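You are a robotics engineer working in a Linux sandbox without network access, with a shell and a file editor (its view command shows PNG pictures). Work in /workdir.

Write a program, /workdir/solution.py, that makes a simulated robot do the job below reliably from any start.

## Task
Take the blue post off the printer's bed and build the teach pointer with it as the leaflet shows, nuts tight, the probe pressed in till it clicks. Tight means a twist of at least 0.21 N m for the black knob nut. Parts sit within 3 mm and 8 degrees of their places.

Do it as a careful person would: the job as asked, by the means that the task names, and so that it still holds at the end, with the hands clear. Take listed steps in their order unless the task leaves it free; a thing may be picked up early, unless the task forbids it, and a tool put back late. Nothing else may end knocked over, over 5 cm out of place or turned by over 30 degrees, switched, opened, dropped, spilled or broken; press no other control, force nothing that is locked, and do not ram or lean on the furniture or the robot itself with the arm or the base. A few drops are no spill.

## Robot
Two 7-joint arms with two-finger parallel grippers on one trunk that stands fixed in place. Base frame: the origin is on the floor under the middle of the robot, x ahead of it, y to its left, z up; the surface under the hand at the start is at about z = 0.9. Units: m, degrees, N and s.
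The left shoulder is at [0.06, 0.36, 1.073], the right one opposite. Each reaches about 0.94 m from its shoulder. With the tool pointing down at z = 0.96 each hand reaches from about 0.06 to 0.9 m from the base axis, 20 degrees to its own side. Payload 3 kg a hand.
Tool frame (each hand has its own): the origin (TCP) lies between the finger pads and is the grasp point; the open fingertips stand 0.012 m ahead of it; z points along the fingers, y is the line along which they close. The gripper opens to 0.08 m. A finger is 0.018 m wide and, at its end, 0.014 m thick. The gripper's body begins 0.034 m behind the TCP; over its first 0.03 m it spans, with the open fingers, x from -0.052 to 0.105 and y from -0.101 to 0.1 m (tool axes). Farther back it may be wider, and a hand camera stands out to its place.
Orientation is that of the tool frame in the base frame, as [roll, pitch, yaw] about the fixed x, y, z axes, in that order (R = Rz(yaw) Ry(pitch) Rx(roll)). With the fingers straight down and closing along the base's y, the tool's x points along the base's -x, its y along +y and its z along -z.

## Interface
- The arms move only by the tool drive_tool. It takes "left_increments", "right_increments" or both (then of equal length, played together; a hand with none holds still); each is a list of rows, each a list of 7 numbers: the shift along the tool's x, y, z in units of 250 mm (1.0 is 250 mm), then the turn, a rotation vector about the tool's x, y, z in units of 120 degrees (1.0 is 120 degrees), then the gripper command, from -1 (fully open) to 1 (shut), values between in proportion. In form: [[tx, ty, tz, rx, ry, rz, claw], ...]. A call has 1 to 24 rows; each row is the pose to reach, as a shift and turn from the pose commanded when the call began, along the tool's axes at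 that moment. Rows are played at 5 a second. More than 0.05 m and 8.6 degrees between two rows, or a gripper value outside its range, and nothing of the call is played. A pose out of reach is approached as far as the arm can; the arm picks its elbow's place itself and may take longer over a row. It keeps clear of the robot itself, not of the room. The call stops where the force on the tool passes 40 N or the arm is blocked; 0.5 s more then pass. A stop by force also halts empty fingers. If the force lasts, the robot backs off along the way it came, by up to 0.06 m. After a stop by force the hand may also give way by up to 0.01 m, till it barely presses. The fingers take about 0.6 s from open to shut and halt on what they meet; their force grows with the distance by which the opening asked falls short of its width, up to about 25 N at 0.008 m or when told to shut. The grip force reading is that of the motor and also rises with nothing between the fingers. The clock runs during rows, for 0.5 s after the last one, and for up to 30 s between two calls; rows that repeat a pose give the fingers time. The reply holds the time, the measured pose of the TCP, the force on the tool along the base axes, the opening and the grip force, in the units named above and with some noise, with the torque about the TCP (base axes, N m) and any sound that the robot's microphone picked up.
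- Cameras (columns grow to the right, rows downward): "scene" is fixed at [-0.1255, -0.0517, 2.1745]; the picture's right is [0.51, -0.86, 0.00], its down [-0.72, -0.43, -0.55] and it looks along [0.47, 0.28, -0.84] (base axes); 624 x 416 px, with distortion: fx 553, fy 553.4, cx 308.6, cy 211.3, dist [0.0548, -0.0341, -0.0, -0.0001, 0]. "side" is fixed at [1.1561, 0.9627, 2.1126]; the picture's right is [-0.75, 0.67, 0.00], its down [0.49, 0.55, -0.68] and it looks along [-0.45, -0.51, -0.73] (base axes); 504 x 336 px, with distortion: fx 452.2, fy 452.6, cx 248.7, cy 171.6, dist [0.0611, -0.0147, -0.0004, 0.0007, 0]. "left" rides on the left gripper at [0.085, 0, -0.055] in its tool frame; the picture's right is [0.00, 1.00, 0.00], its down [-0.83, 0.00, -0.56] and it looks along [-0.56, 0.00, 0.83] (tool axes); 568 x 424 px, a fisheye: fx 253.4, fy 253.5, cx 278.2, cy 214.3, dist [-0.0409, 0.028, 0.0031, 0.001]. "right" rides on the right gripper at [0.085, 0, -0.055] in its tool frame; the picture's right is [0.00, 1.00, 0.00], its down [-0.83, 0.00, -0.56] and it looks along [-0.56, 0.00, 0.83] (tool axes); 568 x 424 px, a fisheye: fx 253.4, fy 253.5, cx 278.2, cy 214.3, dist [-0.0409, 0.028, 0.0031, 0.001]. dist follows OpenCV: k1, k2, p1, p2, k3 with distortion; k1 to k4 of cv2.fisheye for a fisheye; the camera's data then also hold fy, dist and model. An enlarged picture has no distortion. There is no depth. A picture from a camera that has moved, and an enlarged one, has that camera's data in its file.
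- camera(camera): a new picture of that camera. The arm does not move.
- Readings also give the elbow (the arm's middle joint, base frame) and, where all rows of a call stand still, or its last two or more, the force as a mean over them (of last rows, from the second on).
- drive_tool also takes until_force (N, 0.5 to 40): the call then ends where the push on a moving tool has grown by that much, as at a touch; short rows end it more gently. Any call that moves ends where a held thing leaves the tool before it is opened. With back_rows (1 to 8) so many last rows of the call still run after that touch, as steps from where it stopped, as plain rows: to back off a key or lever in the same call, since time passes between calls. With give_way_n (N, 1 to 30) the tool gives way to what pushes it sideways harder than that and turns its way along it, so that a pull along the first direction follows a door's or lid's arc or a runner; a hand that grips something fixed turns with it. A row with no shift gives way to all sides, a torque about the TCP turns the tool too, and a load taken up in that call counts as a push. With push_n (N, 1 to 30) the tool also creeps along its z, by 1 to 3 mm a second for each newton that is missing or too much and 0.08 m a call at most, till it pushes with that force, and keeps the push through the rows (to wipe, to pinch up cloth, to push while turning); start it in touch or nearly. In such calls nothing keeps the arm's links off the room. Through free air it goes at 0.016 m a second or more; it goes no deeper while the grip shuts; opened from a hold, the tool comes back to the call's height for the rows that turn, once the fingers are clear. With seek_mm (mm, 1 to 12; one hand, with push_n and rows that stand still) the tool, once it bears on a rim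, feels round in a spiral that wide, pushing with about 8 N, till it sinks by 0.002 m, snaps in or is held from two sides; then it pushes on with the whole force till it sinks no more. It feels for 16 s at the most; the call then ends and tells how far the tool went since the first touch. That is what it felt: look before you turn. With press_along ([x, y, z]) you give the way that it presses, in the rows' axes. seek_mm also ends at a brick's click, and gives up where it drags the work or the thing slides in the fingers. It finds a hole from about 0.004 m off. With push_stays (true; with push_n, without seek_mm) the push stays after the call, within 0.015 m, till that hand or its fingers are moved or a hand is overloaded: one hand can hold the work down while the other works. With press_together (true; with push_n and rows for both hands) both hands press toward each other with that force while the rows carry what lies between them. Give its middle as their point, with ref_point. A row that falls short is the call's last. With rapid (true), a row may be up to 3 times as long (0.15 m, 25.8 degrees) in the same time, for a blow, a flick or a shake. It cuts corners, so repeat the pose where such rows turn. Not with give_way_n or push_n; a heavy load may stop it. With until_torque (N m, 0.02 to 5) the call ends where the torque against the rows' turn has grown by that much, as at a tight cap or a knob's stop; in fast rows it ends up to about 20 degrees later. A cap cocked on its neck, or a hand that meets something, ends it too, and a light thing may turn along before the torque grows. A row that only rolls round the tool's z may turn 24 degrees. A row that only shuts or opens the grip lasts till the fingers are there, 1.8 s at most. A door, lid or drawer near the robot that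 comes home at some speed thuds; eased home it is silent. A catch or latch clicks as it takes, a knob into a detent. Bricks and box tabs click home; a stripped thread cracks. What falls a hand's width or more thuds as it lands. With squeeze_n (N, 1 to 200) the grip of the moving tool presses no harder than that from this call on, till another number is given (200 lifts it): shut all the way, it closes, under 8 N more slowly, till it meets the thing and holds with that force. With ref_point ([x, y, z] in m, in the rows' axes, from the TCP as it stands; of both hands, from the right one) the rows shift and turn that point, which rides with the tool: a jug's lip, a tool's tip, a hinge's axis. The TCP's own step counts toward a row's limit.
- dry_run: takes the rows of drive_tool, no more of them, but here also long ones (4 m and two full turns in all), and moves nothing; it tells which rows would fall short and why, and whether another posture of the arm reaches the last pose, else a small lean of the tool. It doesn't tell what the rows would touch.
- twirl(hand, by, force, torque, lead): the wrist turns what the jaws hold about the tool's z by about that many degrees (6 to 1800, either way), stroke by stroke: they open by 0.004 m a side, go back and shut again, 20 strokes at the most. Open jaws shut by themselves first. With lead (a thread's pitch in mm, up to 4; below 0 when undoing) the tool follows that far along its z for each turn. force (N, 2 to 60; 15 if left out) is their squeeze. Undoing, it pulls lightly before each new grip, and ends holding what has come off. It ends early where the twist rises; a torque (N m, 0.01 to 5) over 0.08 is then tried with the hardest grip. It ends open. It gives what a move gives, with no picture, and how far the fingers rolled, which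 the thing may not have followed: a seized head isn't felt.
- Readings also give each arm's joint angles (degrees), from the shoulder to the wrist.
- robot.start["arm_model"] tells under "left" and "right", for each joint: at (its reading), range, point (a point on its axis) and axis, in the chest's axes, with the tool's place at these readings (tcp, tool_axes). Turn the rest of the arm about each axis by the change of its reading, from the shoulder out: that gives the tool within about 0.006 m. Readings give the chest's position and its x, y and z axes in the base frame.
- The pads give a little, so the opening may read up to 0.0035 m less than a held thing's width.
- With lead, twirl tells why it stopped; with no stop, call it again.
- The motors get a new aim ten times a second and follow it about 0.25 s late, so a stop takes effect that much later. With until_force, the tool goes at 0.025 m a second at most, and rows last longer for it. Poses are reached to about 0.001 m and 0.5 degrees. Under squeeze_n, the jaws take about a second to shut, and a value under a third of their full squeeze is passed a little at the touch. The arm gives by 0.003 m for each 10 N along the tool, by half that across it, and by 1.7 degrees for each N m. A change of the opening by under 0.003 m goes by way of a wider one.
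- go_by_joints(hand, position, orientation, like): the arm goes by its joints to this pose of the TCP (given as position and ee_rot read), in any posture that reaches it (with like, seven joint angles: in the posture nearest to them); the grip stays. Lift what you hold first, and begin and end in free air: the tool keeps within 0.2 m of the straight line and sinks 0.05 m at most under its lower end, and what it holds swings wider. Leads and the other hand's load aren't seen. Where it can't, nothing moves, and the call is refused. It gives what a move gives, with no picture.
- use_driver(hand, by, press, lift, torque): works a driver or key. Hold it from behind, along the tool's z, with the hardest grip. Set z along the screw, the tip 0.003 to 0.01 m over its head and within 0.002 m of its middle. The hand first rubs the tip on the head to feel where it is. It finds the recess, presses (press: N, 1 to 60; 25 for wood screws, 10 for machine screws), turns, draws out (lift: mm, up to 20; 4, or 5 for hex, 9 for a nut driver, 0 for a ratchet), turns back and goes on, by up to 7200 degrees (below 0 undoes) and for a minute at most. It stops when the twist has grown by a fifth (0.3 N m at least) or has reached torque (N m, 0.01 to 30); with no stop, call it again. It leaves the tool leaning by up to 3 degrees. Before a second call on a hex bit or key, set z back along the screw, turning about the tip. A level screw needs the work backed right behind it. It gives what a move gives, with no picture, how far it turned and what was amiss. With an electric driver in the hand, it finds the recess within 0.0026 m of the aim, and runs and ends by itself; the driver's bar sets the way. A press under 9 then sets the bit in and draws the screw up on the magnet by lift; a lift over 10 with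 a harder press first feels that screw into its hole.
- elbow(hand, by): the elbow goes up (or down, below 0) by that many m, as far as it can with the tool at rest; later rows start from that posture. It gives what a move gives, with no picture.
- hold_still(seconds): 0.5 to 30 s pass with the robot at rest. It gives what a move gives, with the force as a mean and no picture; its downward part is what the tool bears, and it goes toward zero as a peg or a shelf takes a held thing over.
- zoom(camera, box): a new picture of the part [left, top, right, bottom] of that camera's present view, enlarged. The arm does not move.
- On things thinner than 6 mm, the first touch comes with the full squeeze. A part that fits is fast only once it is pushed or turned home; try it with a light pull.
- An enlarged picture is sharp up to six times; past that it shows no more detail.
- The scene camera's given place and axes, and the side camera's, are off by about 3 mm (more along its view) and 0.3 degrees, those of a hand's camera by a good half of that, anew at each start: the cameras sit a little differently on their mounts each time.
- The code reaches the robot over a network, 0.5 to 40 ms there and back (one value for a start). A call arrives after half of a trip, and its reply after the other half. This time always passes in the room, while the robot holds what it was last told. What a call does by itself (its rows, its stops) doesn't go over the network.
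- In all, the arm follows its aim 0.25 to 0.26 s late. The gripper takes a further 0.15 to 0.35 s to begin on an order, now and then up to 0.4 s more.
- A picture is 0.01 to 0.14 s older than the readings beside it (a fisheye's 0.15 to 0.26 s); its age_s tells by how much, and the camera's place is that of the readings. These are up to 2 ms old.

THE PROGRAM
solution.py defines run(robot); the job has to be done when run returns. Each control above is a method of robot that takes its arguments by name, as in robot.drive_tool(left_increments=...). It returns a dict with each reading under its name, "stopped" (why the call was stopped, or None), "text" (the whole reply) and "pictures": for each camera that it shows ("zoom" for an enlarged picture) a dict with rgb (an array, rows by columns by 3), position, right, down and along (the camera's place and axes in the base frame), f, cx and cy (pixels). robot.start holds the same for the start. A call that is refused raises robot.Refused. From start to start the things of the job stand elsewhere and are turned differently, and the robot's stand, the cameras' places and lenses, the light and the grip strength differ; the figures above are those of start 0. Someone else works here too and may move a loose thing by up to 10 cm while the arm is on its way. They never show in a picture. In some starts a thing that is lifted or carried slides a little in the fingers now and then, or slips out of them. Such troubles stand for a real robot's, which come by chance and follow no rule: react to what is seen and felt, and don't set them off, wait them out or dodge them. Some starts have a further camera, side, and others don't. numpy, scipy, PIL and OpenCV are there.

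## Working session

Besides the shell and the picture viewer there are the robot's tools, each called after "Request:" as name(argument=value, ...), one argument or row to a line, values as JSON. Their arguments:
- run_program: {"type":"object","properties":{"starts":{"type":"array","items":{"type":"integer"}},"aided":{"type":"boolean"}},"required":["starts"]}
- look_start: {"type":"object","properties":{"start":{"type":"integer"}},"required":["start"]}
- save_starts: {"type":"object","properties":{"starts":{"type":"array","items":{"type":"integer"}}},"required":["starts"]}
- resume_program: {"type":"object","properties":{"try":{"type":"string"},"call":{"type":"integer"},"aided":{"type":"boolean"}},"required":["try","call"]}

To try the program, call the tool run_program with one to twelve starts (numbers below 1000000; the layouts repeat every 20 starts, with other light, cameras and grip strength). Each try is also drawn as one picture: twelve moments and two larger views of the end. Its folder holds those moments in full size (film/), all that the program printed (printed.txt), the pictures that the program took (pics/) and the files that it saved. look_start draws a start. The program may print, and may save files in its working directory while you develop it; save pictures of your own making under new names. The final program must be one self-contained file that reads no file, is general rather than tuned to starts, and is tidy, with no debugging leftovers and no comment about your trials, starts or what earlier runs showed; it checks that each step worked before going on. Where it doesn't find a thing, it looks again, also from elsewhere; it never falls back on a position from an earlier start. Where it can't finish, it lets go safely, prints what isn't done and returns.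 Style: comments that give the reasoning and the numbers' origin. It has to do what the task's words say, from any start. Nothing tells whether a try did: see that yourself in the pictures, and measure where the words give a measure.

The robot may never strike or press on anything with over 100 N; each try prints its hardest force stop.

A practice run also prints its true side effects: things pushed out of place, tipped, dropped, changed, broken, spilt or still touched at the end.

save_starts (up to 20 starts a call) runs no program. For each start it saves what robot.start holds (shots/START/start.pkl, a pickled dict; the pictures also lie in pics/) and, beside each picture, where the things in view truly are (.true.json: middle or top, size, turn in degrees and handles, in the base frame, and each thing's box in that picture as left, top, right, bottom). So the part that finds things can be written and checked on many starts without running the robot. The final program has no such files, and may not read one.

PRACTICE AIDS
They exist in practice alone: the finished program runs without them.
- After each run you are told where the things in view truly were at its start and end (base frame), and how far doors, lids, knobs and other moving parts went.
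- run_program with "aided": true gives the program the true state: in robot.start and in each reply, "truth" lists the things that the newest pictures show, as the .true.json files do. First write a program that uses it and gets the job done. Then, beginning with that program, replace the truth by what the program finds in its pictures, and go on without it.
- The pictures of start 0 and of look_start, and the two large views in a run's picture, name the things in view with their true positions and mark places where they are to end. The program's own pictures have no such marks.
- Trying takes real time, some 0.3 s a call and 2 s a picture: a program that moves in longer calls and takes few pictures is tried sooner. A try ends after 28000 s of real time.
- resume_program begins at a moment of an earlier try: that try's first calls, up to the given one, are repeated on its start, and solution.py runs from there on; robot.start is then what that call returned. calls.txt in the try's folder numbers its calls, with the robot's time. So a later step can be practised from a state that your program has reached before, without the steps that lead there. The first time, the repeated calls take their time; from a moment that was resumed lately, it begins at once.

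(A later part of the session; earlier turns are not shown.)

Request:
run_program(
  starts=[127,128,131,132,135,136,137,138,139,122,121,120],
)

```text
start 127: the program ran to its end; ended at 1344 s after 707 calls; force stops 0; side effects: none; picture: runs/043_start127/film.png
truly, at the start (base frame, m): blue printed part middle [0.696, 0.087, 1.058], turned -90.0 degrees; pin adapter middle [0.3, 0.27, 0.915], turned -70.0 degrees; clamp yoke middle [0.385, 0.24, 0.919], turned -90.0 degrees; grip collar middle [0.366, -0.042, 0.93], turned -95.0 degrees; nose cap middle [0.465, 0.164, 0.919], turned -128.0 degrees; tip guard middle [0.461, -0.002, 0.923], turned -38.0 degrees; black knob nut middle [0.261, 0.079, 0.913], turned 162.0 degrees; black knob nut middle [0.426, 0.065, 0.913], turned 79.0 degrees; steel probe middle [0.38, -0.125, 0.93], turned -90.0 degrees; stop key middle [0.604, -0.193, 1.061], slid to -0.0 (shut 0.0, open 0.003); feed key middle [0.604, -0.193, 1.03], slid to -0.0 (shut 0.0, open 0.003); print key middle [0.604, -0.157, 1.061], slid to -0.0 (shut 0.0, open 0.003); home key middle [0.604, -0.193, 0.999], slid to -0.0 (shut 0.0, open 0.003); bench scale tare button middle [0.649, -0.405, 0.919], slid to -0.0 (shut 0.0, open 0.002); bench scale middle [0.735, -0.35, 0.909], turned -90.0 degrees; heat key middle [0.604, -0.157, 1.03], slid to -0.0 (shut 0.0, open 0.003)
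truly, at the end (base frame, m): blue printed part middle [0.349, 0.08, 1.011], turned 29.0 degrees; pin adapter middle [0.349, 0.08, 0.941], turned -91.0 degrees; clamp yoke middle [0.35, 0.08, 0.977], turned 89.0 degrees; grip collar middle [0.349, 0.08, 1.008], turned -80.0 degrees; nose cap middle [0.35, 0.08, 1.075], turned -83.0 degrees; tip guard middle [0.35, 0.081, 1.118], turned -22.0 degrees; black knob nut middle [0.35, 0.138, 0.992], turned 81.0 degrees; black knob nut middle [0.349, 0.022, 0.992], turned -135.0 degrees; steel probe middle [0.35, 0.08, 1.111], turned -121.0 degrees; pointer leaflet middle [0.329, 0.612, 1.033], turned -91.0 degrees; bed adhesive spray trigger middle [0.52, 0.819, 1.08], turned to -0.0 degrees (shut 0.0, open 20.0)
truly, parts that move: stop key slides from 0 (shut) to 3 (open) mm: -0 at the start, -0 to -0 on the way, -0 at the end; feed key slides from 0 (shut) to 3 (open) mm: -0 at the start, -0 to -0 on the way, -0 at the end; print key slides from 0 (shut) to 3 (open) mm: -0 at the start, -0 to -0 on the way, -0 at the end; home key slides from 0 (shut) to 3 (open) mm: -0 at the start, -0 to -0 on the way, -0 at the end; bench scale tare button slides from 0 (shut) to 2 (open) mm: -0 at the start, -0 to -0 on the way, -0 at the end; heat key slides from 0 (shut) to 3 (open) mm: -0 at the start, -0 to -0 on the way, -0 at the end; laptop lid turns from 0 (shut) to 135 (open) degrees: 128.1 at the start, 128.1 to 128.1 on the way, 128.1 at the end; head cable chain slides from 0 (shut) to 55 (open) mm: 0 at the start, 0 to 0 on the way, 0 at the end
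Trouble: the blue post slipped out of the fingers
A nut is tightened to 0.25 N m.
A nut is tightened to 0.26 N m.
Trouble: the collar did not come up with the fingers
The teach pointer is built.

start 128: the program ran to its end; ended at 1239 s after 663 calls; force stops 0; side effects: none; picture: runs/043_start128/film.png
truly, at the start (base frame, m): blue printed part middle [0.866, 0.01, 1.058], turned -162.0 degrees; pin adapter middle [0.5, 0.22, 0.915], turned -70.0 degrees; clamp yoke middle [0.585, 0.19, 0.919], turned -90.0 degrees; grip collar middle [0.544, -0.121, 0.93], turned 100.0 degrees; nose cap middle [0.495, 0.14, 0.923], turned -90.0 degrees; tip guard middle [0.47, -0.019, 0.927], turned -60.0 degrees; black knob nut middle [0.665, -0.208, 0.909], turned -180.0 degrees; black knob nut middle [0.608, -0.263, 0.909], turned -13.0 degrees; steel probe middle [0.58, -0.175, 0.93], turned -90.0 degrees; stop key middle [0.804, -0.243, 1.061], slid to -0.0 (shut 0.0, open 0.003); print key middle [0.804, -0.207, 1.061], slid to -0.0 (shut 0.0, open 0.003); feed key middle [0.804, -0.243, 1.03], slid to -0.0 (shut 0.0, open 0.003); heat key middle [0.804, -0.207, 1.03], slid to -0.0 (shut 0.0, open 0.003); home key middle [0.804, -0.243, 0.999], slid to -0.0 (shut 0.0, open 0.003); bed key middle [0.804, -0.207, 0.999], slid to -0.0 (shut 0.0, open 0.003); head cable chain middle [0.91, 0.109, 1.22], slid to 0.0 (shut 0.0, open 0.055)
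truly, at the end (base frame, m): blue printed part middle [0.589, 0.061, 1.011], turned 152.0 degrees; pin adapter middle [0.589, 0.061, 0.941], turned -88.0 degrees; clamp yoke middle [0.589, 0.061, 0.977], turned 93.0 degrees; grip collar middle [0.589, 0.061, 1.008], turned 132.0 degrees; nose cap middle [0.588, 0.061, 1.075], turned -58.0 degrees; tip guard middle [0.588, 0.06, 1.118], turned -44.0 degrees; black knob nut middle [0.586, 0.119, 0.992], turned 91.0 degrees; black knob nut middle [0.591, 0.003, 0.992], turned -25.0 degrees; steel probe middle [0.588, 0.061, 1.111], turned -58.0 degrees; pointer leaflet middle [0.55, 0.547, 1.033], turned -90.0 degrees
truly, parts that move: stop key slides from 0 (shut) to 3 (open) mm: -0 at the start, -0 to -0 on the way, -0 at the end; print key slides from 0 (shut) to 3 (open) mm: -0 at the start, -0 to -0 on the way, -0 at the end; feed key slides from 0 (shut) to 3 (open) mm: -0 at the start, -0 to -0 on the way, -0 at the end; heat key slides from 0 (shut) to 3 (open) mm: -0 at the start, -0 to -0 on the way, -0 at the end; home key slides from 0 (shut) to 3 (open) mm: -0 at the start, -0 to -0 on the way, -0 at the end; bed key slides from 0 (shut) to 3 (open) mm: -0 at the start, -0 to -0 on the way, -0 at the end; head cable chain slides from 0 (shut) to 55 (open) mm: 0 at the start, 0 to 0 on the way, 0 at the end; printer gantry slides from 0 (shut) to 168 (open) mm: 0.1 at the start, 0.1 to 0.1 on the way, 0.1 at the end
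A nut is tightened to 0.25 N m.
A nut is tightened to 0.00 N m.
Trouble: the nut has not got tight
A nut is tightened to 0.28 N m.
The teach pointer is built.

start 131: the program ran to its end; ended at 1226 s after 653 calls; force stops 0; side effects: none; picture: runs/043_start131/film.png
truly, at the start (base frame, m): blue printed part middle [0.701, 0.031, 1.058], turned 85.0 degrees; pin adapter middle [0.328, 0.173, 0.915], turned 103.0 degrees; clamp yoke middle [0.435, 0.14, 0.919], turned -90.0 degrees; grip collar middle [0.421, -0.171, 0.93], turned -80.0 degrees; nose cap middle [0.344, 0.268, 0.919], turned -170.0 degrees; tip guard middle [0.505, -0.096, 0.923], turned -152.0 degrees; black knob nut middle [0.458, -0.342, 0.909], turned 114.0 degrees; black knob nut middle [0.377, -0.363, 0.909], turned -164.0 degrees; steel probe middle [0.43, -0.225, 0.93], turned -90.0 degrees; head cable chain middle [0.76, 0.059, 1.22], slid to 0.0 (shut 0.0, open 0.055); stop key middle [0.654, -0.294, 1.061], slid to -0.0 (shut 0.0, open 0.003); print key middle [0.654, -0.257, 1.061], slid to -0.0 (shut 0.0, open 0.003); feed key middle [0.654, -0.294, 1.03], slid to -0.0 (shut 0.0, open 0.003); heat key middle [0.654, -0.257, 1.03], slid to -0.0 (shut 0.0, open 0.003); home key middle [0.654, -0.294, 0.999], slid to -0.0 (shut 0.0, open 0.003); bed key middle [0.654, -0.257, 0.999], slid to -0.0 (shut 0.0, open 0.003)
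truly, at the end (base frame, m): blue printed part middle [0.4, -0.016, 1.011], turned -92.0 degrees; pin adapter middle [0.399, -0.016, 0.941], turned -92.0 degrees; clamp yoke middle [0.399, -0.015, 0.977], turned -91.0 degrees; grip collar middle [0.4, -0.016, 1.008], turned -67.0 degrees; nose cap middle [0.4, -0.016, 1.075], turned -156.0 degrees; tip guard middle [0.4, -0.016, 1.118], turned -153.0 degrees; black knob nut middle [0.4, 0.043, 0.992], turned 167.0 degrees; black knob nut middle [0.398, -0.073, 0.992], turned 134.0 degrees; steel probe middle [0.4, -0.016, 1.111], turned -62.0 degrees; pointer leaflet middle [0.396, 0.515, 1.033], turned -89.0 degrees; bed adhesive spray trigger middle [0.57, 0.719, 1.08], turned to -0.0 degrees (shut 0.0, open 20.0)
truly, parts that move: head cable chain slides from 0 (shut) to 55 (open) mm: 0 at the start, 0 to 0 on the way, 0 at the end; stop key slides from 0 (shut) to 3 (open) mm: -0 at the start, -0 to -0 on the way, -0 at the end; print key slides from 0 (shut) to 3 (open) mm: -0 at the start, -0 to -0 on the way, -0 at the end; feed key slides from 0 (shut) to 3 (open) mm: -0 at the start, -0 to -0 on the way, -0 at the end; heat key slides from 0 (shut) to 3 (open) mm: -0 at the start, -0 to -0 on the way, -0 at the end; home key slides from 0 (shut) to 3 (open) mm: -0 at the start, -0 to -0 on the way, -0 at the end; bed key slides from 0 (shut) to 3 (open) mm: -0 at the start, -0 to -0 on the way, -0 at the end; laptop lid turns from 0 (shut) to 135 (open) degrees: 128.1 at the start, 128.1 to 128.1 on the way, 128.1 at the end
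Trouble: there is no room for the hand at the knob nut
A nut is tightened to 0.26 N m.
A nut is tightened to 0.27 N m.
The teach pointer is built.

start 132: the program ran to its end; ended at 1195 s after 636 calls; force stops 0; side effects: none; picture: runs/043_start132/film.png
truly, at the start (base frame, m): blue printed part middle [0.688, 0.087, 1.058], turned -76.0 degrees; pin adapter middle [0.28, 0.229, 0.915], turned 92.0 degrees; clamp yoke middle [0.385, 0.19, 0.919], turned -90.0 degrees; grip collar middle [0.299, -0.316, 0.926], turned -152.0 degrees; nose cap middle [0.295, 0.14, 0.923], turned -90.0 degrees; tip guard middle [0.422, -0.213, 0.927], turned -116.0 degrees; black knob nut middle [0.426, 0.064, 0.913], turned -11.0 degrees; black knob nut middle [0.222, -0.087, 0.911], turned 111.0 degrees; steel probe middle [0.38, -0.175, 0.93], turned -90.0 degrees; print key middle [0.604, -0.207, 1.061], slid to -0.0 (shut 0.0, open 0.003); stop key middle [0.604, -0.243, 1.061], slid to -0.0 (shut 0.0, open 0.003); heat key middle [0.604, -0.207, 1.03], slid to -0.0 (shut 0.0, open 0.003); feed key middle [0.604, -0.243, 1.03], slid to -0.0 (shut 0.0, open 0.003); bed key middle [0.604, -0.207, 0.999], slid to -0.0 (shut 0.0, open 0.003); home key middle [0.604, -0.243, 0.999], slid to -0.0 (shut 0.0, open 0.003); head cable chain middle [0.71, 0.109, 1.22], slid to 0.0 (shut 0.0, open 0.055)
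truly, at the end (base frame, m): blue printed part middle [0.347, 0.032, 1.011], turned 149.0 degrees; pin adapter middle [0.347, 0.033, 0.941], turned -92.0 degrees; clamp yoke middle [0.347, 0.033, 0.977], turned 88.0 degrees; grip collar middle [0.347, 0.032, 1.008], turned -169.0 degrees; nose cap middle [0.346, 0.032, 1.075], turned -77.0 degrees; tip guard middle [0.346, 0.032, 1.118], turned -118.0 degrees; black knob nut middle [0.349, 0.09, 0.992], turned 23.0 degrees; black knob nut middle [0.345, -0.026, 0.992], turned 83.0 degrees; steel probe middle [0.346, 0.032, 1.111], turned -108.0 degrees; pointer leaflet middle [0.347, 0.576, 1.033], turned -90.0 degrees; bed adhesive spray trigger middle [0.52, 0.769, 1.08], turned to -0.0 degrees (shut 0.0, open 20.0)
truly, parts that move: print key slides from 0 (shut) to 3 (open) mm: -0 at the start, -0 to -0 on the way, -0 at the end; stop key slides from 0 (shut) to 3 (open) mm: -0 at the start, -0 to -0 on the way, -0 at the end; heat key slides from 0 (shut) to 3 (open) mm: -0 at the start, -0 to -0 on the way, -0 at the end; feed key slides from 0 (shut) to 3 (open) mm: -0 at the start, -0 to -0 on the way, -0 at the end; bed key slides from 0 (shut) to 3 (open) mm: -0 at the start, -0 to -0 on the way, -0 at the end; home key slides from 0 (shut) to 3 (open) mm: -0 at the start, -0 to -0 on the way, -0 at the end; head cable chain slides from 0 (shut) to 55 (open) mm: 0 at the start, 0 to 0 on the way, 0 at the end; printer gantry slides from 0 (shut) to 168 (open) mm: 0.1 at the start, 0.1 to 0.1 on the way, 0.1 at the end
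Trouble: the yoke slipped out of the fingers
A nut is tightened to 0.26 N m.
A nut is tightened to 0.29 N m.
The teach pointer is built.

start 135: the program ran to its end; ended at 1219 s after 641 calls; force stops 0; side effects: none; picture: runs/043_start135/film.png
truly, at the start (base frame, m): blue printed part middle [0.662, 0.105, 1.058], turned -132.0 degrees; pin adapter middle [0.293, 0.328, 0.915], turned 116.0 degrees; clamp yoke middle [0.385, 0.29, 0.919], turned -90.0 degrees; grip collar middle [0.372, -0.021, 0.93], turned -104.0 degrees; nose cap middle [0.295, 0.24, 0.923], turned -90.0 degrees; tip guard middle [0.261, -0.089, 0.927], turned 171.0 degrees; black knob nut middle [0.353, -0.152, 0.909], turned 145.0 degrees; black knob nut middle [0.256, 0.054, 0.913], turned 108.0 degrees; steel probe middle [0.38, -0.075, 0.93], turned -90.0 degrees; print key middle [0.604, -0.107, 1.061], slid to -0.0 (shut 0.0, open 0.003); stop key middle [0.604, -0.144, 1.061], slid to -0.0 (shut 0.0, open 0.003); heat key middle [0.604, -0.107, 1.03], slid to -0.0 (shut 0.0, open 0.003); feed key middle [0.604, -0.144, 1.03], slid to -0.0 (shut 0.0, open 0.003); head cable chain middle [0.71, 0.209, 1.22], slid to 0.0 (shut 0.0, open 0.055); bed key middle [0.604, -0.107, 0.999], slid to -0.0 (shut 0.0, open 0.003); home key middle [0.604, -0.144, 0.999], slid to -0.0 (shut 0.0, open 0.003)
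truly, at the end (base frame, m): blue printed part middle [0.351, 0.131, 1.011], turned 29.0 degrees; pin adapter middle [0.351, 0.131, 0.941], turned -91.0 degrees; clamp yoke middle [0.351, 0.131, 0.977], turned -91.0 degrees; grip collar middle [0.351, 0.13, 1.008], turned -108.0 degrees; nose cap middle [0.351, 0.131, 1.075], turned -107.0 degrees; tip guard middle [0.35, 0.13, 1.118], turned 155.0 degrees; black knob nut middle [0.35, 0.073, 0.992], turned 152.0 degrees; black knob nut middle [0.353, 0.189, 0.992], turned -39.0 degrees; steel probe middle [0.35, 0.13, 1.111], turned -46.0 degrees; pointer leaflet middle [0.332, 0.635, 1.033], turned -86.0 degrees
truly, parts that move: print key slides from 0 (shut) to 3 (open) mm: -0 at the start, -0 to -0 on the way, -0 at the end; stop key slides from 0 (shut) to 3 (open) mm: -0 at the start, -0 to -0 on the way, -0 at the end; heat key slides from 0 (shut) to 3 (open) mm: -0 at the start, -0 to -0 on the way, -0 at the end; feed key slides from 0 (shut) to 3 (open) mm: -0 at the start, -0 to -0 on the way, -0 at the end; head cable chain slides from 0 (shut) to 55 (open) mm: 0 at the start, 0 to 0 on the way, 0 at the end; bed key slides from 0 (shut) to 3 (open) mm: -0 at the start, -0 to -0 on the way, -0 at the end; home key slides from 0 (shut) to 3 (open) mm: -0 at the start, -0 to -0 on the way, -0 at the end; laptop lid turns from 0 (shut) to 135 (open) degrees: 128.1 at the start, 128.1 to 128.1 on the way, 128.1 at the end
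A nut is tightened to 0.34 N m.
A nut is tightened to 0.26 N m.
Trouble: the collar is not where it was
The teach pointer is built.

start 136: the program ran to its end; ended at 1902 s after 951 calls; force stops 0; side effects: none; picture: runs/043_start136/film.png
truly, at the start (base frame, m): blue printed part middle [0.696, 0.087, 1.058], turned -90.0 degrees; pin adapter middle [0.29, 0.304, 0.915], turned 28.0 degrees; clamp yoke middle [0.385, 0.24, 0.919], turned -90.0 degrees; grip collar middle [0.296, -0.247, 0.926], turned -9.0 degrees; nose cap middle [0.281, 0.22, 0.923], turned 21.0 degrees; tip guard middle [0.457, -0.027, 0.923], turned -31.0 degrees; black knob nut middle [0.445, -0.188, 0.911], turned -161.0 degrees; black knob nut middle [0.252, -0.144, 0.913], turned -18.0 degrees; steel probe middle [0.38, -0.125, 0.93], turned -90.0 degrees; stop key middle [0.604, -0.193, 1.061], slid to -0.0 (shut 0.0, open 0.003); feed key middle [0.604, -0.193, 1.03], slid to -0.0 (shut 0.0, open 0.003); print key middle [0.604, -0.157, 1.061], slid to -0.0 (shut 0.0, open 0.003); home key middle [0.604, -0.193, 0.999], slid to -0.0 (shut 0.0, open 0.003); bench scale tare button middle [0.649, -0.405, 0.919], slid to -0.0 (shut 0.0, open 0.002); bench scale middle [0.735, -0.35, 0.909], turned -90.0 degrees; heat key middle [0.604, -0.157, 1.03], slid to -0.0 (shut 0.0, open 0.003)
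truly, at the end (base frame, m): blue printed part middle [0.343, 0.125, 1.016], turned 158.0 degrees; pin adapter middle [0.343, 0.131, 0.946], turned -82.0 degrees; clamp yoke middle [0.343, 0.128, 0.982], turned 97.0 degrees; grip collar middle [0.297, -0.075, 0.93], turned -10.0 degrees; nose cap middle [0.281, 0.219, 0.923], turned 21.0 degrees; tip guard middle [0.457, -0.027, 0.923], turned -31.0 degrees; black knob nut middle [0.445, -0.188, 0.911], turned -161.0 degrees; black knob nut middle [0.335, 0.184, 1.007], turned -50.0 degrees; steel probe middle [0.38, -0.126, 0.93], turned -90.0 degrees; pointer leaflet middle [0.332, 0.587, 1.033], turned -90.0 degrees; bed adhesive spray trigger middle [0.52, 0.819, 1.08], turned to -0.0 degrees (shut 0.0, open 20.0)
truly, parts that move: stop key slides from 0 (shut) to 3 (open) mm: -0 at the start, -0 to -0 on the way, -0 at the end; feed key slides from 0 (shut) to 3 (open) mm: -0 at the start, -0 to -0 on the way, -0 at the end; print key slides from 0 (shut) to 3 (open) mm: -0 at the start, -0 to -0 on the way, -0 at the end; home key slides from 0 (shut) to 3 (open) mm: -0 at the start, -0 to -0 on the way, -0 at the end; bench scale tare button slides from 0 (shut) to 2 (open) mm: -0 at the start, -0 to -0 on the way, -0 at the end; heat key slides from 0 (shut) to 3 (open) mm: -0 at the start, -0 to -0 on the way, -0 at the end; head cable chain slides from 0 (shut) to 55 (open) mm: 0 at the start, 0 to 0 on the way, 0 at the end; printer gantry slides from 0 (shut) to 168 (open) mm: 0 at the start, 0 to 0 on the way, 0 at the end
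Trouble: the yoke slipped out of the fingers
Trouble: the right arm refused: it found no way there; nothing moved
Trouble: the knob nut slipped out of the fingers
Trouble: the stand is not to be made out
Trouble: the knob nut was not found
Trouble: the stand is not to be made out
Trouble: the knob nut is not where it was
Trouble: the stand is not to be made out
Trouble: the knob nut was not found
Trouble: the stand is not to be made out
Trouble: the knob nut was not found
Trouble: the stand is not to be made out
Trouble: the knob nut was not found
Trouble: the stand is not to be made out
Trouble: the knob nut was not found
Trouble: the stand is not to be made out
Not done: the knob nut is not built in; the knob nut is not built in; the collar is not built in; the cap is not built in; the probe is not built in; the guard is not built in

start 137: the program ran to its end; ended at 1293 s after 664 calls; force stops 0; side effects: none; picture: runs/043_start137/film.png
truly, at the start (base frame, m): blue printed part middle [0.659, -0.031, 1.058], turned -173.0 degrees; pin adapter middle [0.277, 0.205, 0.915], turned 68.0 degrees; clamp yoke middle [0.385, 0.14, 0.919], turned -90.0 degrees; grip collar middle [0.33, -0.148, 0.93], turned -52.0 degrees; nose cap middle [0.265, 0.062, 0.923], turned -146.0 degrees; tip guard middle [0.457, -0.237, 0.923], turned -156.0 degrees; black knob nut middle [0.347, -0.264, 0.913], turned 79.0 degrees; black knob nut middle [0.399, -0.294, 0.909], turned -13.0 degrees; steel probe middle [0.38, -0.225, 0.93], turned -90.0 degrees; stop key middle [0.604, -0.293, 1.061], slid to -0.0 (shut 0.0, open 0.003); print key middle [0.604, -0.257, 1.061], slid to -0.0 (shut 0.0, open 0.003); feed key middle [0.604, -0.293, 1.03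], slid to -0.0 (shut 0.0, open 0.003); heat key middle [0.604, -0.257, 1.03], slid to -0.0 (shut 0.0, open 0.003); home key middle [0.604, -0.293, 0.999], slid to -0.0 (shut 0.0, open 0.003); bed key middle [0.604, -0.257, 0.999], slid to -0.0 (shut 0.0, open 0.003); filament printer middle [0.755, -0.048, 1.181], turned -90.0 degrees
truly, at the end (base frame, m): blue printed part middle [0.349, -0.018, 1.011], turned 32.0 degrees; pin adapter middle [0.349, -0.018, 0.941], turned -88.0 degrees; clamp yoke middle [0.349, -0.018, 0.977], turned 92.0 degrees; grip collar middle [0.349, -0.018, 1.008], turned -65.0 degrees; nose cap middle [0.349, -0.018, 1.075], turned -159.0 degrees; tip guard middle [0.348, -0.018, 1.118], turned 176.0 degrees; black knob nut middle [0.347, 0.04, 0.992], turned -110.0 degrees; black knob nut middle [0.351, -0.076, 0.992], turned 6.0 degrees; steel probe middle [0.349, -0.018, 1.111], turned -43.0 degrees; pointer leaflet middle [0.347, 0.492, 1.033], turned -91.0 degrees; bed adhesive spray trigger middle [0.52, 0.719, 1.08], turned to -0.0 degrees (shut 0.0, open 20.0); bed adhesive spray middle [0.53, 0.69, 1.012], turned -70.0 degrees
truly, parts that move: stop key slides from 0 (shut) to 3 (open) mm: -0 at the start, -0 to -0 on the way, -0 at the end; print key slides from 0 (shut) to 3 (open) mm: -0 at the start, -0 to -0 on the way, -0 at the end; feed key slides from 0 (shut) to 3 (open) mm: -0 at the start, -0 to -0 on the way, -0 at the end; heat key slides from 0 (shut) to 3 (open) mm: -0 at the start, -0 to -0 on the way, -0 at the end; home key slides from 0 (shut) to 3 (open) mm: -0 at the start, -0 to -0 on the way, -0 at the end; bed key slides from 0 (shut) to 3 (open) mm: -0 at the start, -0 to -0 on the way, -0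 at the end; head cable chain slides from 0 (shut) to 55 (open) mm: 0 at the start, 0 to 0 on the way, 0 at the end; printer gantry slides from 0 (shut) to 168 (open) mm: 0.1 at the start, 0.1 to 0.1 on the way, 0.1 at the end
Trouble: the pin adapter is not where it was
A nut is tightened to 0.26 N m.
A nut is tightened to 0.27 N m.
The teach pointer is built.

start 138: the program ran to its end; ended at 1121 s after 605 calls; force stops 0; side effects: none; picture: runs/043_start138/film.png
truly, at the start (base frame, m): blue printed part middle [0.868, 0.002, 1.058], turned 38.0 degrees; pin adapter middle [0.5, 0.22, 0.915], turned -70.0 degrees; clamp yoke middle [0.585, 0.19, 0.919], turned -90.0 degrees; grip collar middle [0.546, -0.096, 0.93], turned -95.0 degrees; nose cap middle [0.467, 0.04, 0.923], turned -84.0 degrees; tip guard middle [0.62, -0.297, 0.923], turned 55.0 degrees; black knob nut middle [0.656, -0.224, 0.909], turned 117.0 degrees; black knob nut middle [0.456, -0.173, 0.913], turned 151.0 degrees; steel probe middle [0.58, -0.175, 0.93], turned -90.0 degrees; stop key middle [0.823, -0.268, 1.061], slid to -0.0 (shut 0.0, open 0.003); print key middle [0.822, -0.231, 1.061], slid to -0.0 (shut 0.0, open 0.003); feed key middle [0.823, -0.268, 1.03], slid to -0.0 (shut 0.0, open 0.003); heat key middle [0.822, -0.231, 1.03], slid to -0.0 (shut 0.0, open 0.003); flange stand middle [0.55, 0.03, 0.946], turned -90.0 degrees; home key middle [0.823, -0.268, 0.999], slid to -0.0 (shut 0.0, open 0.003); bed key middle [0.822, -0.231, 0.999], slid to -0.0 (shut 0.0, open 0.003)
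truly, at the end (base frame, m): blue printed part middle [0.555, 0.033, 1.011], turned 23.0 degrees; pin adapter middle [0.555, 0.033, 0.941], turned -97.0 degrees; clamp yoke middle [0.555, 0.033, 0.977], turned -96.0 degrees; grip collar middle [0.555, 0.033, 1.008], turned -71.0 degrees; nose cap middle [0.555, 0.032, 1.075], turned -75.0 degrees; tip guard middle [0.555, 0.032, 1.118], turned 95.0 degrees; black knob nut middle [0.549, -0.024, 0.992], turned 81.0 degrees; black knob nut middle [0.562, 0.091, 0.992], turned 153.0 degrees; steel probe middle [0.555, 0.032, 1.111], turned -112.0 degrees; pointer leaflet middle [0.514, 0.55, 1.033], turned -89.0 degrees
truly, parts that move: stop key slides from 0 (shut) to 3 (open) mm: -0 at the start, -0 to -0 on the way, -0 at the end; print key slides from 0 (shut) to 3 (open) mm: -0 at the start, -0 to -0 on the way, -0 at the end; feed key slides from 0 (shut) to 3 (open) mm: -0 at the start, -0 to -0 on the way, -0 at the end; heat key slides from 0 (shut) to 3 (open) mm: -0 at the start, -0 to -0 on the way, -0 at the end; home key slides from 0 (shut) to 3 (open) mm: -0 at the start, -0 to -0 on the way, -0 at the end; bed key slides from 0 (shut) to 3 (open) mm: -0 at the start, -0 to -0 on the way, -0 at the end; print bed slides from 0 (shut) to 170 (open) mm: 170 at the start, 170 to 170 on the way, 170 at the end; head cable chain slides from 0 (shut) to 55 (open) mm: 0 at the start, 0 to 0 on the way, 0 at the end
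A nut is tightened to 0.27 N m.
A nut is tightened to 0.28 N m.
The teach pointer is built.

start 139: the program ran to its end; ended at 1064 s after 568 calls; force stops 0; side effects: none; picture: runs/043_start139/film.png
truly, at the start (base frame, m): blue printed part middle [0.862, -0.007, 1.058], turned 130.0 degrees; pin adapter middle [0.5, 0.22, 0.915], turned -70.0 degrees; clamp yoke middle [0.585, 0.19, 0.919], turned -90.0 degrees; grip collar middle [0.58, -0.105, 0.93], turned -90.0 degrees; nose cap middle [0.495, 0.14, 0.923], turned -90.0 degrees; tip guard middle [0.467, 0.034, 0.927], turned 10.0 degrees; black knob nut middle [0.423, 0.101, 0.911], turned -116.0 degrees; black knob nut middle [0.577, -0.245, 0.909], turned 150.0 degrees; steel probe middle [0.58, -0.175, 0.93], turned -90.0 degrees; stop key middle [0.804, -0.244, 1.061], slid to -0.0 (shut 0.0, open 0.003); print key middle [0.804, -0.207, 1.061], slid to -0.0 (shut 0.0, open 0.003); feed key middle [0.804, -0.244, 1.03], slid to -0.0 (shut 0.0, open 0.003); heat key middle [0.804, -0.207, 1.03], slid to -0.0 (shut 0.0, open 0.003); home key middle [0.804, -0.244, 0.999], slid to -0.0 (shut 0.0, open 0.003); bed key middle [0.804, -0.207, 0.999], slid to -0.0 (shut 0.0, open 0.003); printer power switch middle [0.802, -0.207, 0.967], turned to 14.0 degrees (shut -14.0, open 14.0)
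truly, at the end (base frame, m): blue printed part middle [0.552, 0.03, 1.011], turned 149.0 degrees; pin adapter middle [0.552, 0.031, 0.941], turned -91.0 degrees; clamp yoke middle [0.552, 0.03, 0.977], turned -91.0 degrees; grip collar middle [0.552, 0.03, 1.008], turned -76.0 degrees; nose cap middle [0.552, 0.03, 1.075], turned -105.0 degrees; tip guard middle [0.552, 0.031, 1.118], turned 9.0 degrees; black knob nut middle [0.553, 0.088, 0.992], turned -37.0 degrees; black knob nut middle [0.551, -0.028, 0.992], turned 170.0 degrees; steel probe middle [0.552, 0.031, 1.111], turned -105.0 degrees; pointer leaflet middle [0.533, 0.545, 1.033], turned -85.0 degrees
truly, parts that move: stop key slides from 0 (shut) to 3 (open) mm: -0 at the start, -0 to -0 on the way, -0 at the end; print key slides from 0 (shut) to 3 (open) mm: -0 at the start, -0 to -0 on the way, -0 at the end; feed key slides from 0 (shut) to 3 (open) mm: -0 at the start, -0 to -0 on the way, -0 at the end; heat key slides from 0 (shut) to 3 (open) mm: -0 at the start, -0 to -0 on the way, -0 at the end; home key slides from 0 (shut) to 3 (open) mm: -0 at the start, -0 to -0 on the way, -0 at the end; bed key slides from 0 (shut) to 3 (open) mm: -0 at the start, -0 to -0 on the way, -0 at the end; printer power switch turns from -14 (shut) to 14 (open) degrees: 14 at the start, 14 to 14 on the way, 14 at the end; head cable chain slides from 0 (shut) to 55 (open) mm: 0 at the start, 0 to 0 on the way, 0 at the end
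A nut is tightened to 0.25 N m.
A nut is tightened to 0.26 N m.
The teach pointer is built.

start 122: the program ran to its end; ended at 1221 s after 642 calls; force stops 0; side effects: none; picture: runs/043_start122/film.png
truly, at the start (base frame, m): blue printed part middle [0.785, -0.051, 1.058], turned 54.0 degrees; pin adapter middle [0.35, 0.12, 0.915], turned -70.0 degrees; clamp yoke middle [0.435, 0.09, 0.919], turned -90.0 degrees; grip collar middle [0.364, -0.219, 0.93], turned -118.0 degrees; nose cap middle [0.345, 0.04, 0.923], turned -90.0 degrees; tip guard middle [0.507, -0.265, 0.923], turned 125.0 degrees; black knob nut middle [0.514, -0.184, 0.909], turned 178.0 degrees; black knob nut middle [0.504, -0.135, 0.909], turned -138.0 degrees; steel probe middle [0.43, -0.275, 0.93], turned -90.0 degrees; print key middle [0.668, -0.324, 1.061], slid to -0.0 (shut 0.0, open 0.003); stop key middle [0.668, -0.361, 1.061], slid to -0.0 (shut 0.0, open 0.003); heat key middle [0.668, -0.324, 1.03], slid to -0.0 (shut 0.0, open 0.003); feed key middle [0.668, -0.361, 1.03], slid to -0.0 (shut 0.0, open 0.003); bed key middle [0.668, -0.324, 0.999], slid to -0.0 (shut 0.0, open 0.003); home key middle [0.668, -0.361, 0.999], slid to -0.0 (shut 0.0, open 0.003); printer power switch middle [0.666, -0.324, 0.967], turned to 14.0 degrees (shut -14.0, open 14.0)
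truly, at the end (base frame, m): blue printed part middle [0.4, -0.068, 1.011], turned -90.0 degrees; pin adapter middle [0.4, -0.068, 0.941], turned -89.0 degrees; clamp yoke middle [0.4, -0.068, 0.977], turned 91.0 degrees; grip collar middle [0.4, -0.068, 1.008], turned -132.0 degrees; nose cap middle [0.4, -0.068, 1.075], turned -104.0 degrees; tip guard middle [0.399, -0.069, 1.118], turned 111.0 degrees; black knob nut middle [0.4, -0.126, 0.992], turned 102.0 degrees; black knob nut middle [0.399, -0.01, 0.992], turned -33.0 degrees; steel probe middle [0.399, -0.068, 1.111], turned -44.0 degrees; pointer leaflet middle [0.382, 0.424, 1.033], turned -90.0 degrees; bed adhesive spray trigger middle [0.57, 0.669, 1.08], turned to -0.0 degrees (shut 0.0, open 20.0)
truly, parts that move: print key slides from 0 (shut) to 3 (open) mm: -0 at the start, -0 to -0 on the way, -0 at the end; stop key slides from 0 (shut) to 3 (open) mm: -0 at the start, -0 to -0 on the way, -0 at the end; heat key slides from 0 (shut) to 3 (open) mm: -0 at the start, -0 to -0 on the way, -0 at the end; feed key slides from 0 (shut) to 3 (open) mm: -0 at the start, -0 to -0 on the way, -0 at the end; bed key slides from 0 (shut) to 3 (open) mm: -0 at the start, -0 to -0 on the way, -0 at the end; home key slides from 0 (shut) to 3 (open) mm: -0 at the start, -0 to -0 on the way, -0 at the end; printer power switch turns from -14 (shut) to 14 (open) degrees: 14 at the start, 14 to 14 on the way, 14 at the end; head cable chain slides from 0 (shut) to 55 (open) mm: 0 at the start, 0 to 0 on the way, 0 at the end
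A nut is tightened to 0.34 N m.
A nut is tightened to 0.27 N m.
The teach pointer is built.

start 121: the program ran to its end; ended at 1342 s after 684 calls; force stops 0; side effects: none; picture: runs/043_start121/film.png
truly, at the start (base frame, m): blue printed part middle [0.717, 0.008, 1.058], turned 12.0 degrees; pin adapter middle [0.3, 0.17, 0.915], turned -70.0 degrees; clamp yoke middle [0.385, 0.14, 0.919], turned -90.0 degrees; grip collar middle [0.404, -0.144, 0.93], turned -43.0 degrees; nose cap middle [0.295, 0.09, 0.923], turned -90.0 degrees; tip guard middle [0.277, -0.161, 0.927], turned -60.0 degrees; black knob nut middle [0.254, -0.252, 0.913], turned -140.0 degrees; black knob nut middle [0.418, -0.345, 0.909], turned -6.0 degrees; steel probe middle [0.38, -0.225, 0.93], turned -90.0 degrees; stop key middle [0.6, -0.294, 1.061], slid to -0.0 (shut 0.0, open 0.003); print key middle [0.6, -0.257, 1.061], slid to -0.0 (shut 0.0, open 0.003); feed key middle [0.6, -0.294, 1.03], slid to -0.0 (shut 0.0, open 0.003); heat key middle [0.6, -0.257, 1.03], slid to -0.0 (shut 0.0, open 0.003); home key middle [0.6, -0.294, 0.999], slid to -0.0 (shut 0.0, open 0.003); filament printer middle [0.752, -0.049, 1.181], turned -90.0 degrees; bed key middle [0.6, -0.257, 0.999], slid to -0.0 (shut 0.0, open 0.003)
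truly, at the end (base frame, m): blue printed part middle [0.349, -0.02, 1.011], turned -92.0 degrees; pin adapter middle [0.349, -0.02, 0.941], turned -92.0 degrees; clamp yoke middle [0.349, -0.02, 0.977], turned 88.0 degrees; grip collar middle [0.349, -0.02, 1.008], turned -17.0 degrees; nose cap middle [0.349, -0.02, 1.075], turned -92.0 degrees; tip guard middle [0.35, -0.019, 1.118], turned -17.0 degrees; black knob nut middle [0.347, -0.078, 0.992], turned 85.0 degrees; black knob nut middle [0.351, 0.038, 0.992], turned -69.0 degrees; steel probe middle [0.349, -0.019, 1.111], turned -122.0 degrees; pointer leaflet middle [0.333, 0.511, 1.033], turned -88.0 degrees; bed adhesive spray trigger middle [0.52, 0.719, 1.08], turned to -0.0 degrees (shut 0.0, open 20.0); bed adhesive spray middle [0.53, 0.69, 1.012], turned -70.0 degrees
truly, parts that move: stop key slides from 0 (shut) to 3 (open) mm: -0 at the start, -0 to -0 on the way, -0 at the end; print key slides from 0 (shut) to 3 (open) mm: -0 at the start, -0 to -0 on the way, -0 at the end; feed key slides from 0 (shut) to 3 (open) mm: -0 at the start, -0 to -0 on the way, -0 at the end; heat key slides from 0 (shut) to 3 (open) mm: -0 at the start, -0 to -0 on the way, -0 at the end; home key slides from 0 (shut) to 3 (open) mm: -0 at the start, -0 to -0 on the way, -0 at the end; bed key slides from 0 (shut) to 3 (open) mm: -0 at the start, -0 to -0 on the way, -0 at the end; head cable chain slides from 0 (shut) to 55 (open) mm: 0 at the start, 0 to 0 on the way, 0 at the end; printer gantry slides from 0 (shut) to 168 (open) mm: 0 at the start, 0 to 0.1 on the way, 0.1 at the end
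Trouble: the right hand is hemmed in at [0.71 0.01 1.12]
Trouble: the right hand is hemmed in at [0.71 0.01 1.12]
Trouble: the right hand is hemmed in at [0.71 0.01 1.12]
Trouble: the right hand is hemmed in at [0.71 0.01 1.12]
A nut is tightened to 0.28 N m.
Trouble: the left arm did not get to [ 0.25 -0.22  0.96]: None
A nut is tightened to 0.25 N m.
The teach pointer is built.

start 120: the program ran to its end; ended at 1218 s after 630 calls; force stops 0; side effects: none; picture: runs/043_start120/film.png
truly, at the start (base frame, m): blue printed part middle [0.719, 0.168, 1.058], turned 127.0 degrees; pin adapter middle [0.3, 0.32, 0.915], turned -70.0 degrees; clamp yoke middle [0.385, 0.29, 0.919], turned -90.0 degrees; grip collar middle [0.401, -0.015, 0.93], turned -117.0 degrees; nose cap middle [0.314, 0.24, 0.923], turned 18.0 degrees; tip guard middle [0.263, 0.039, 0.927], turned 73.0 degrees; black knob nut middle [0.423, -0.146, 0.909], turned -101.0 degrees; black knob nut middle [0.221, 0.256, 0.911], turned 71.0 degrees; steel probe middle [0.38, -0.075, 0.93], turned -90.0 degrees; print key middle [0.604, -0.107, 1.061], slid to -0.0 (shut 0.0, open 0.003); stop key middle [0.604, -0.144, 1.061], slid to -0.0 (shut 0.0, open 0.003); heat key middle [0.604, -0.107, 1.03], slid to -0.0 (shut 0.0, open 0.003); feed key middle [0.604, -0.144, 1.03], slid to -0.0 (shut 0.0, open 0.003); bed key middle [0.604, -0.107, 0.999], slid to -0.0 (shut 0.0, open 0.003); home key middle [0.604, -0.144, 0.999], slid to -0.0 (shut 0.0, open 0.003); printer power switch middle [0.602, -0.107, 0.967], turned to 14.0 degrees (shut -14.0, open 14.0)
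truly, at the end (base frame, m): blue printed part middle [0.351, 0.132, 1.011], turned -90.0 degrees; pin adapter middle [0.351, 0.131, 0.941], turned -90.0 degrees; clamp yoke middle [0.35, 0.132, 0.977], turned -91.0 degrees; grip collar middle [0.351, 0.132, 1.008], turned -87.0 degrees; nose cap middle [0.351, 0.132, 1.075], turned -13.0 degrees; tip guard middle [0.35, 0.132, 1.118], turned 57.0 degrees; black knob nut middle [0.35, 0.073, 0.992], turned -88.0 degrees; black knob nut middle [0.352, 0.189, 0.992], turned -41.0 degrees; steel probe middle [0.35, 0.132, 1.111], turned -61.0 degrees; pointer leaflet middle [0.349, 0.622, 1.033], turned -90.0 degrees
truly, parts that move: print key slides from 0 (shut) to 3 (open) mm: -0 at the start, -0 to -0 on the way, -0 at the end; stop key slides from 0 (shut) to 3 (open) mm: -0 at the start, -0 to -0 on the way, -0 at the end; heat key slides from 0 (shut) to 3 (open) mm: -0 at the start, -0 to -0 on the way, -0 at the end; feed key slides from 0 (shut) to 3 (open) mm: -0 at the start, -0 to -0 on the way, -0 at the end; bed key slides from 0 (shut) to 3 (open) mm: -0 at the start, -0 to -0 on the way, -0 at the end; home key slides from 0 (shut) to 3 (open) mm: -0 at the start, -0 to -0 on the way, -0 at the end; printer power switch turns from -14 (shut) to 14 (open) degrees: 14 at the start, 14 to 14 on the way, 14 at the end; head cable chain slides from 0 (shut) to 55 (open) mm: 0 at the start, 0 to 0 on the way, 0 at the end
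A nut is tightened to 0.26 N m.
A nut is tightened to 0.29 N m.
The teach pointer is built.
```

```bash
cd /workdir && cat dev/lg.sh; grep -n "PRINT\|!" runs/043_start136/log.txt | cut -c1-260 | head -40; wc -l runs/043_start136/log.txt
```

```text
#!/bin/sh
# condensed log: lg.sh run from to
sed -E 's/^\[[0-9]+ (c[0-9]+) (v[0-9]+) t[0-9]+\]/\1\2/; s/ q\[.*\]//; s/  +/ /g; s/\[ /[/g; s/(\.[0-9]{2})[0-9]/\1/g; s/the commanded pose is now the measured one//; s/np\.float64//g; s/knob nut/nut/' /workdir/runs/$1/log.txt | grep -v "${4:- stroke False}" | sed -n "${2:-1},${3:-999}p" | cut -c1-150
55:[678 c211 v43 t376]   ! drive_tool stopped in row 2 (left hand): the held thing left the tool; the commanded pose is now the measured one [] None
56:[680 c212 v43 t378] PRINT Trouble: the yoke slipped out of the fingers
78:[818 c269 v53 t482] PRINT Trouble: the right arm refused: it found no way there; nothing moved
85:[874 c292 v58 t526]   ! drive_tool stopped in row 5 (right hand): the held thing left the tool; the commanded pose is now the measured one [] None
86:[876 c293 v58 t528] PRINT Trouble: the knob nut slipped out of the fingers
89:[893 c301 v60 t540] PRINT Trouble: the stand is not to be made out
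97:[1191 c407 v95 t760] PRINT Trouble: the knob nut was not found
100:[1211 c414 v97 t777] PRINT Trouble: the stand is not to be made out
119:[1531 c521 v129 t1019] PRINT Trouble: the knob nut is not where it was
122:[1547 c528 v131 t1031] PRINT Trouble: the stand is not to be made out
129:[1857 c616 v164 t1227] PRINT Trouble: the knob nut was not found
132:[1871 c623 v166 t1238] PRINT Trouble: the stand is not to be made out
145:[2120 c720 v198 t1432] PRINT Trouble: the knob nut was not found
148:[2138 c727 v200 t1445] PRINT Trouble: the stand is not to be made out
155:[2408 c820 v233 t1648] PRINT Trouble: the knob nut was not found
158:[2425 c828 v235 t1662] PRINT Trouble: the stand is not to be made out
170:[2635 c921 v266 t1836] PRINT Trouble: the knob nut was not found
173:[2652 c928 v268 t1852] PRINT Trouble: the stand is not to be made out
175:[2712 c950 v276 t1902] PRINT Not done: the knob nut is not built in; the knob nut is not built in; the collar is not built in; the cap is not built in; the probe is not built in; the guard is not built in
176 runs/043_start136/log.txt
```

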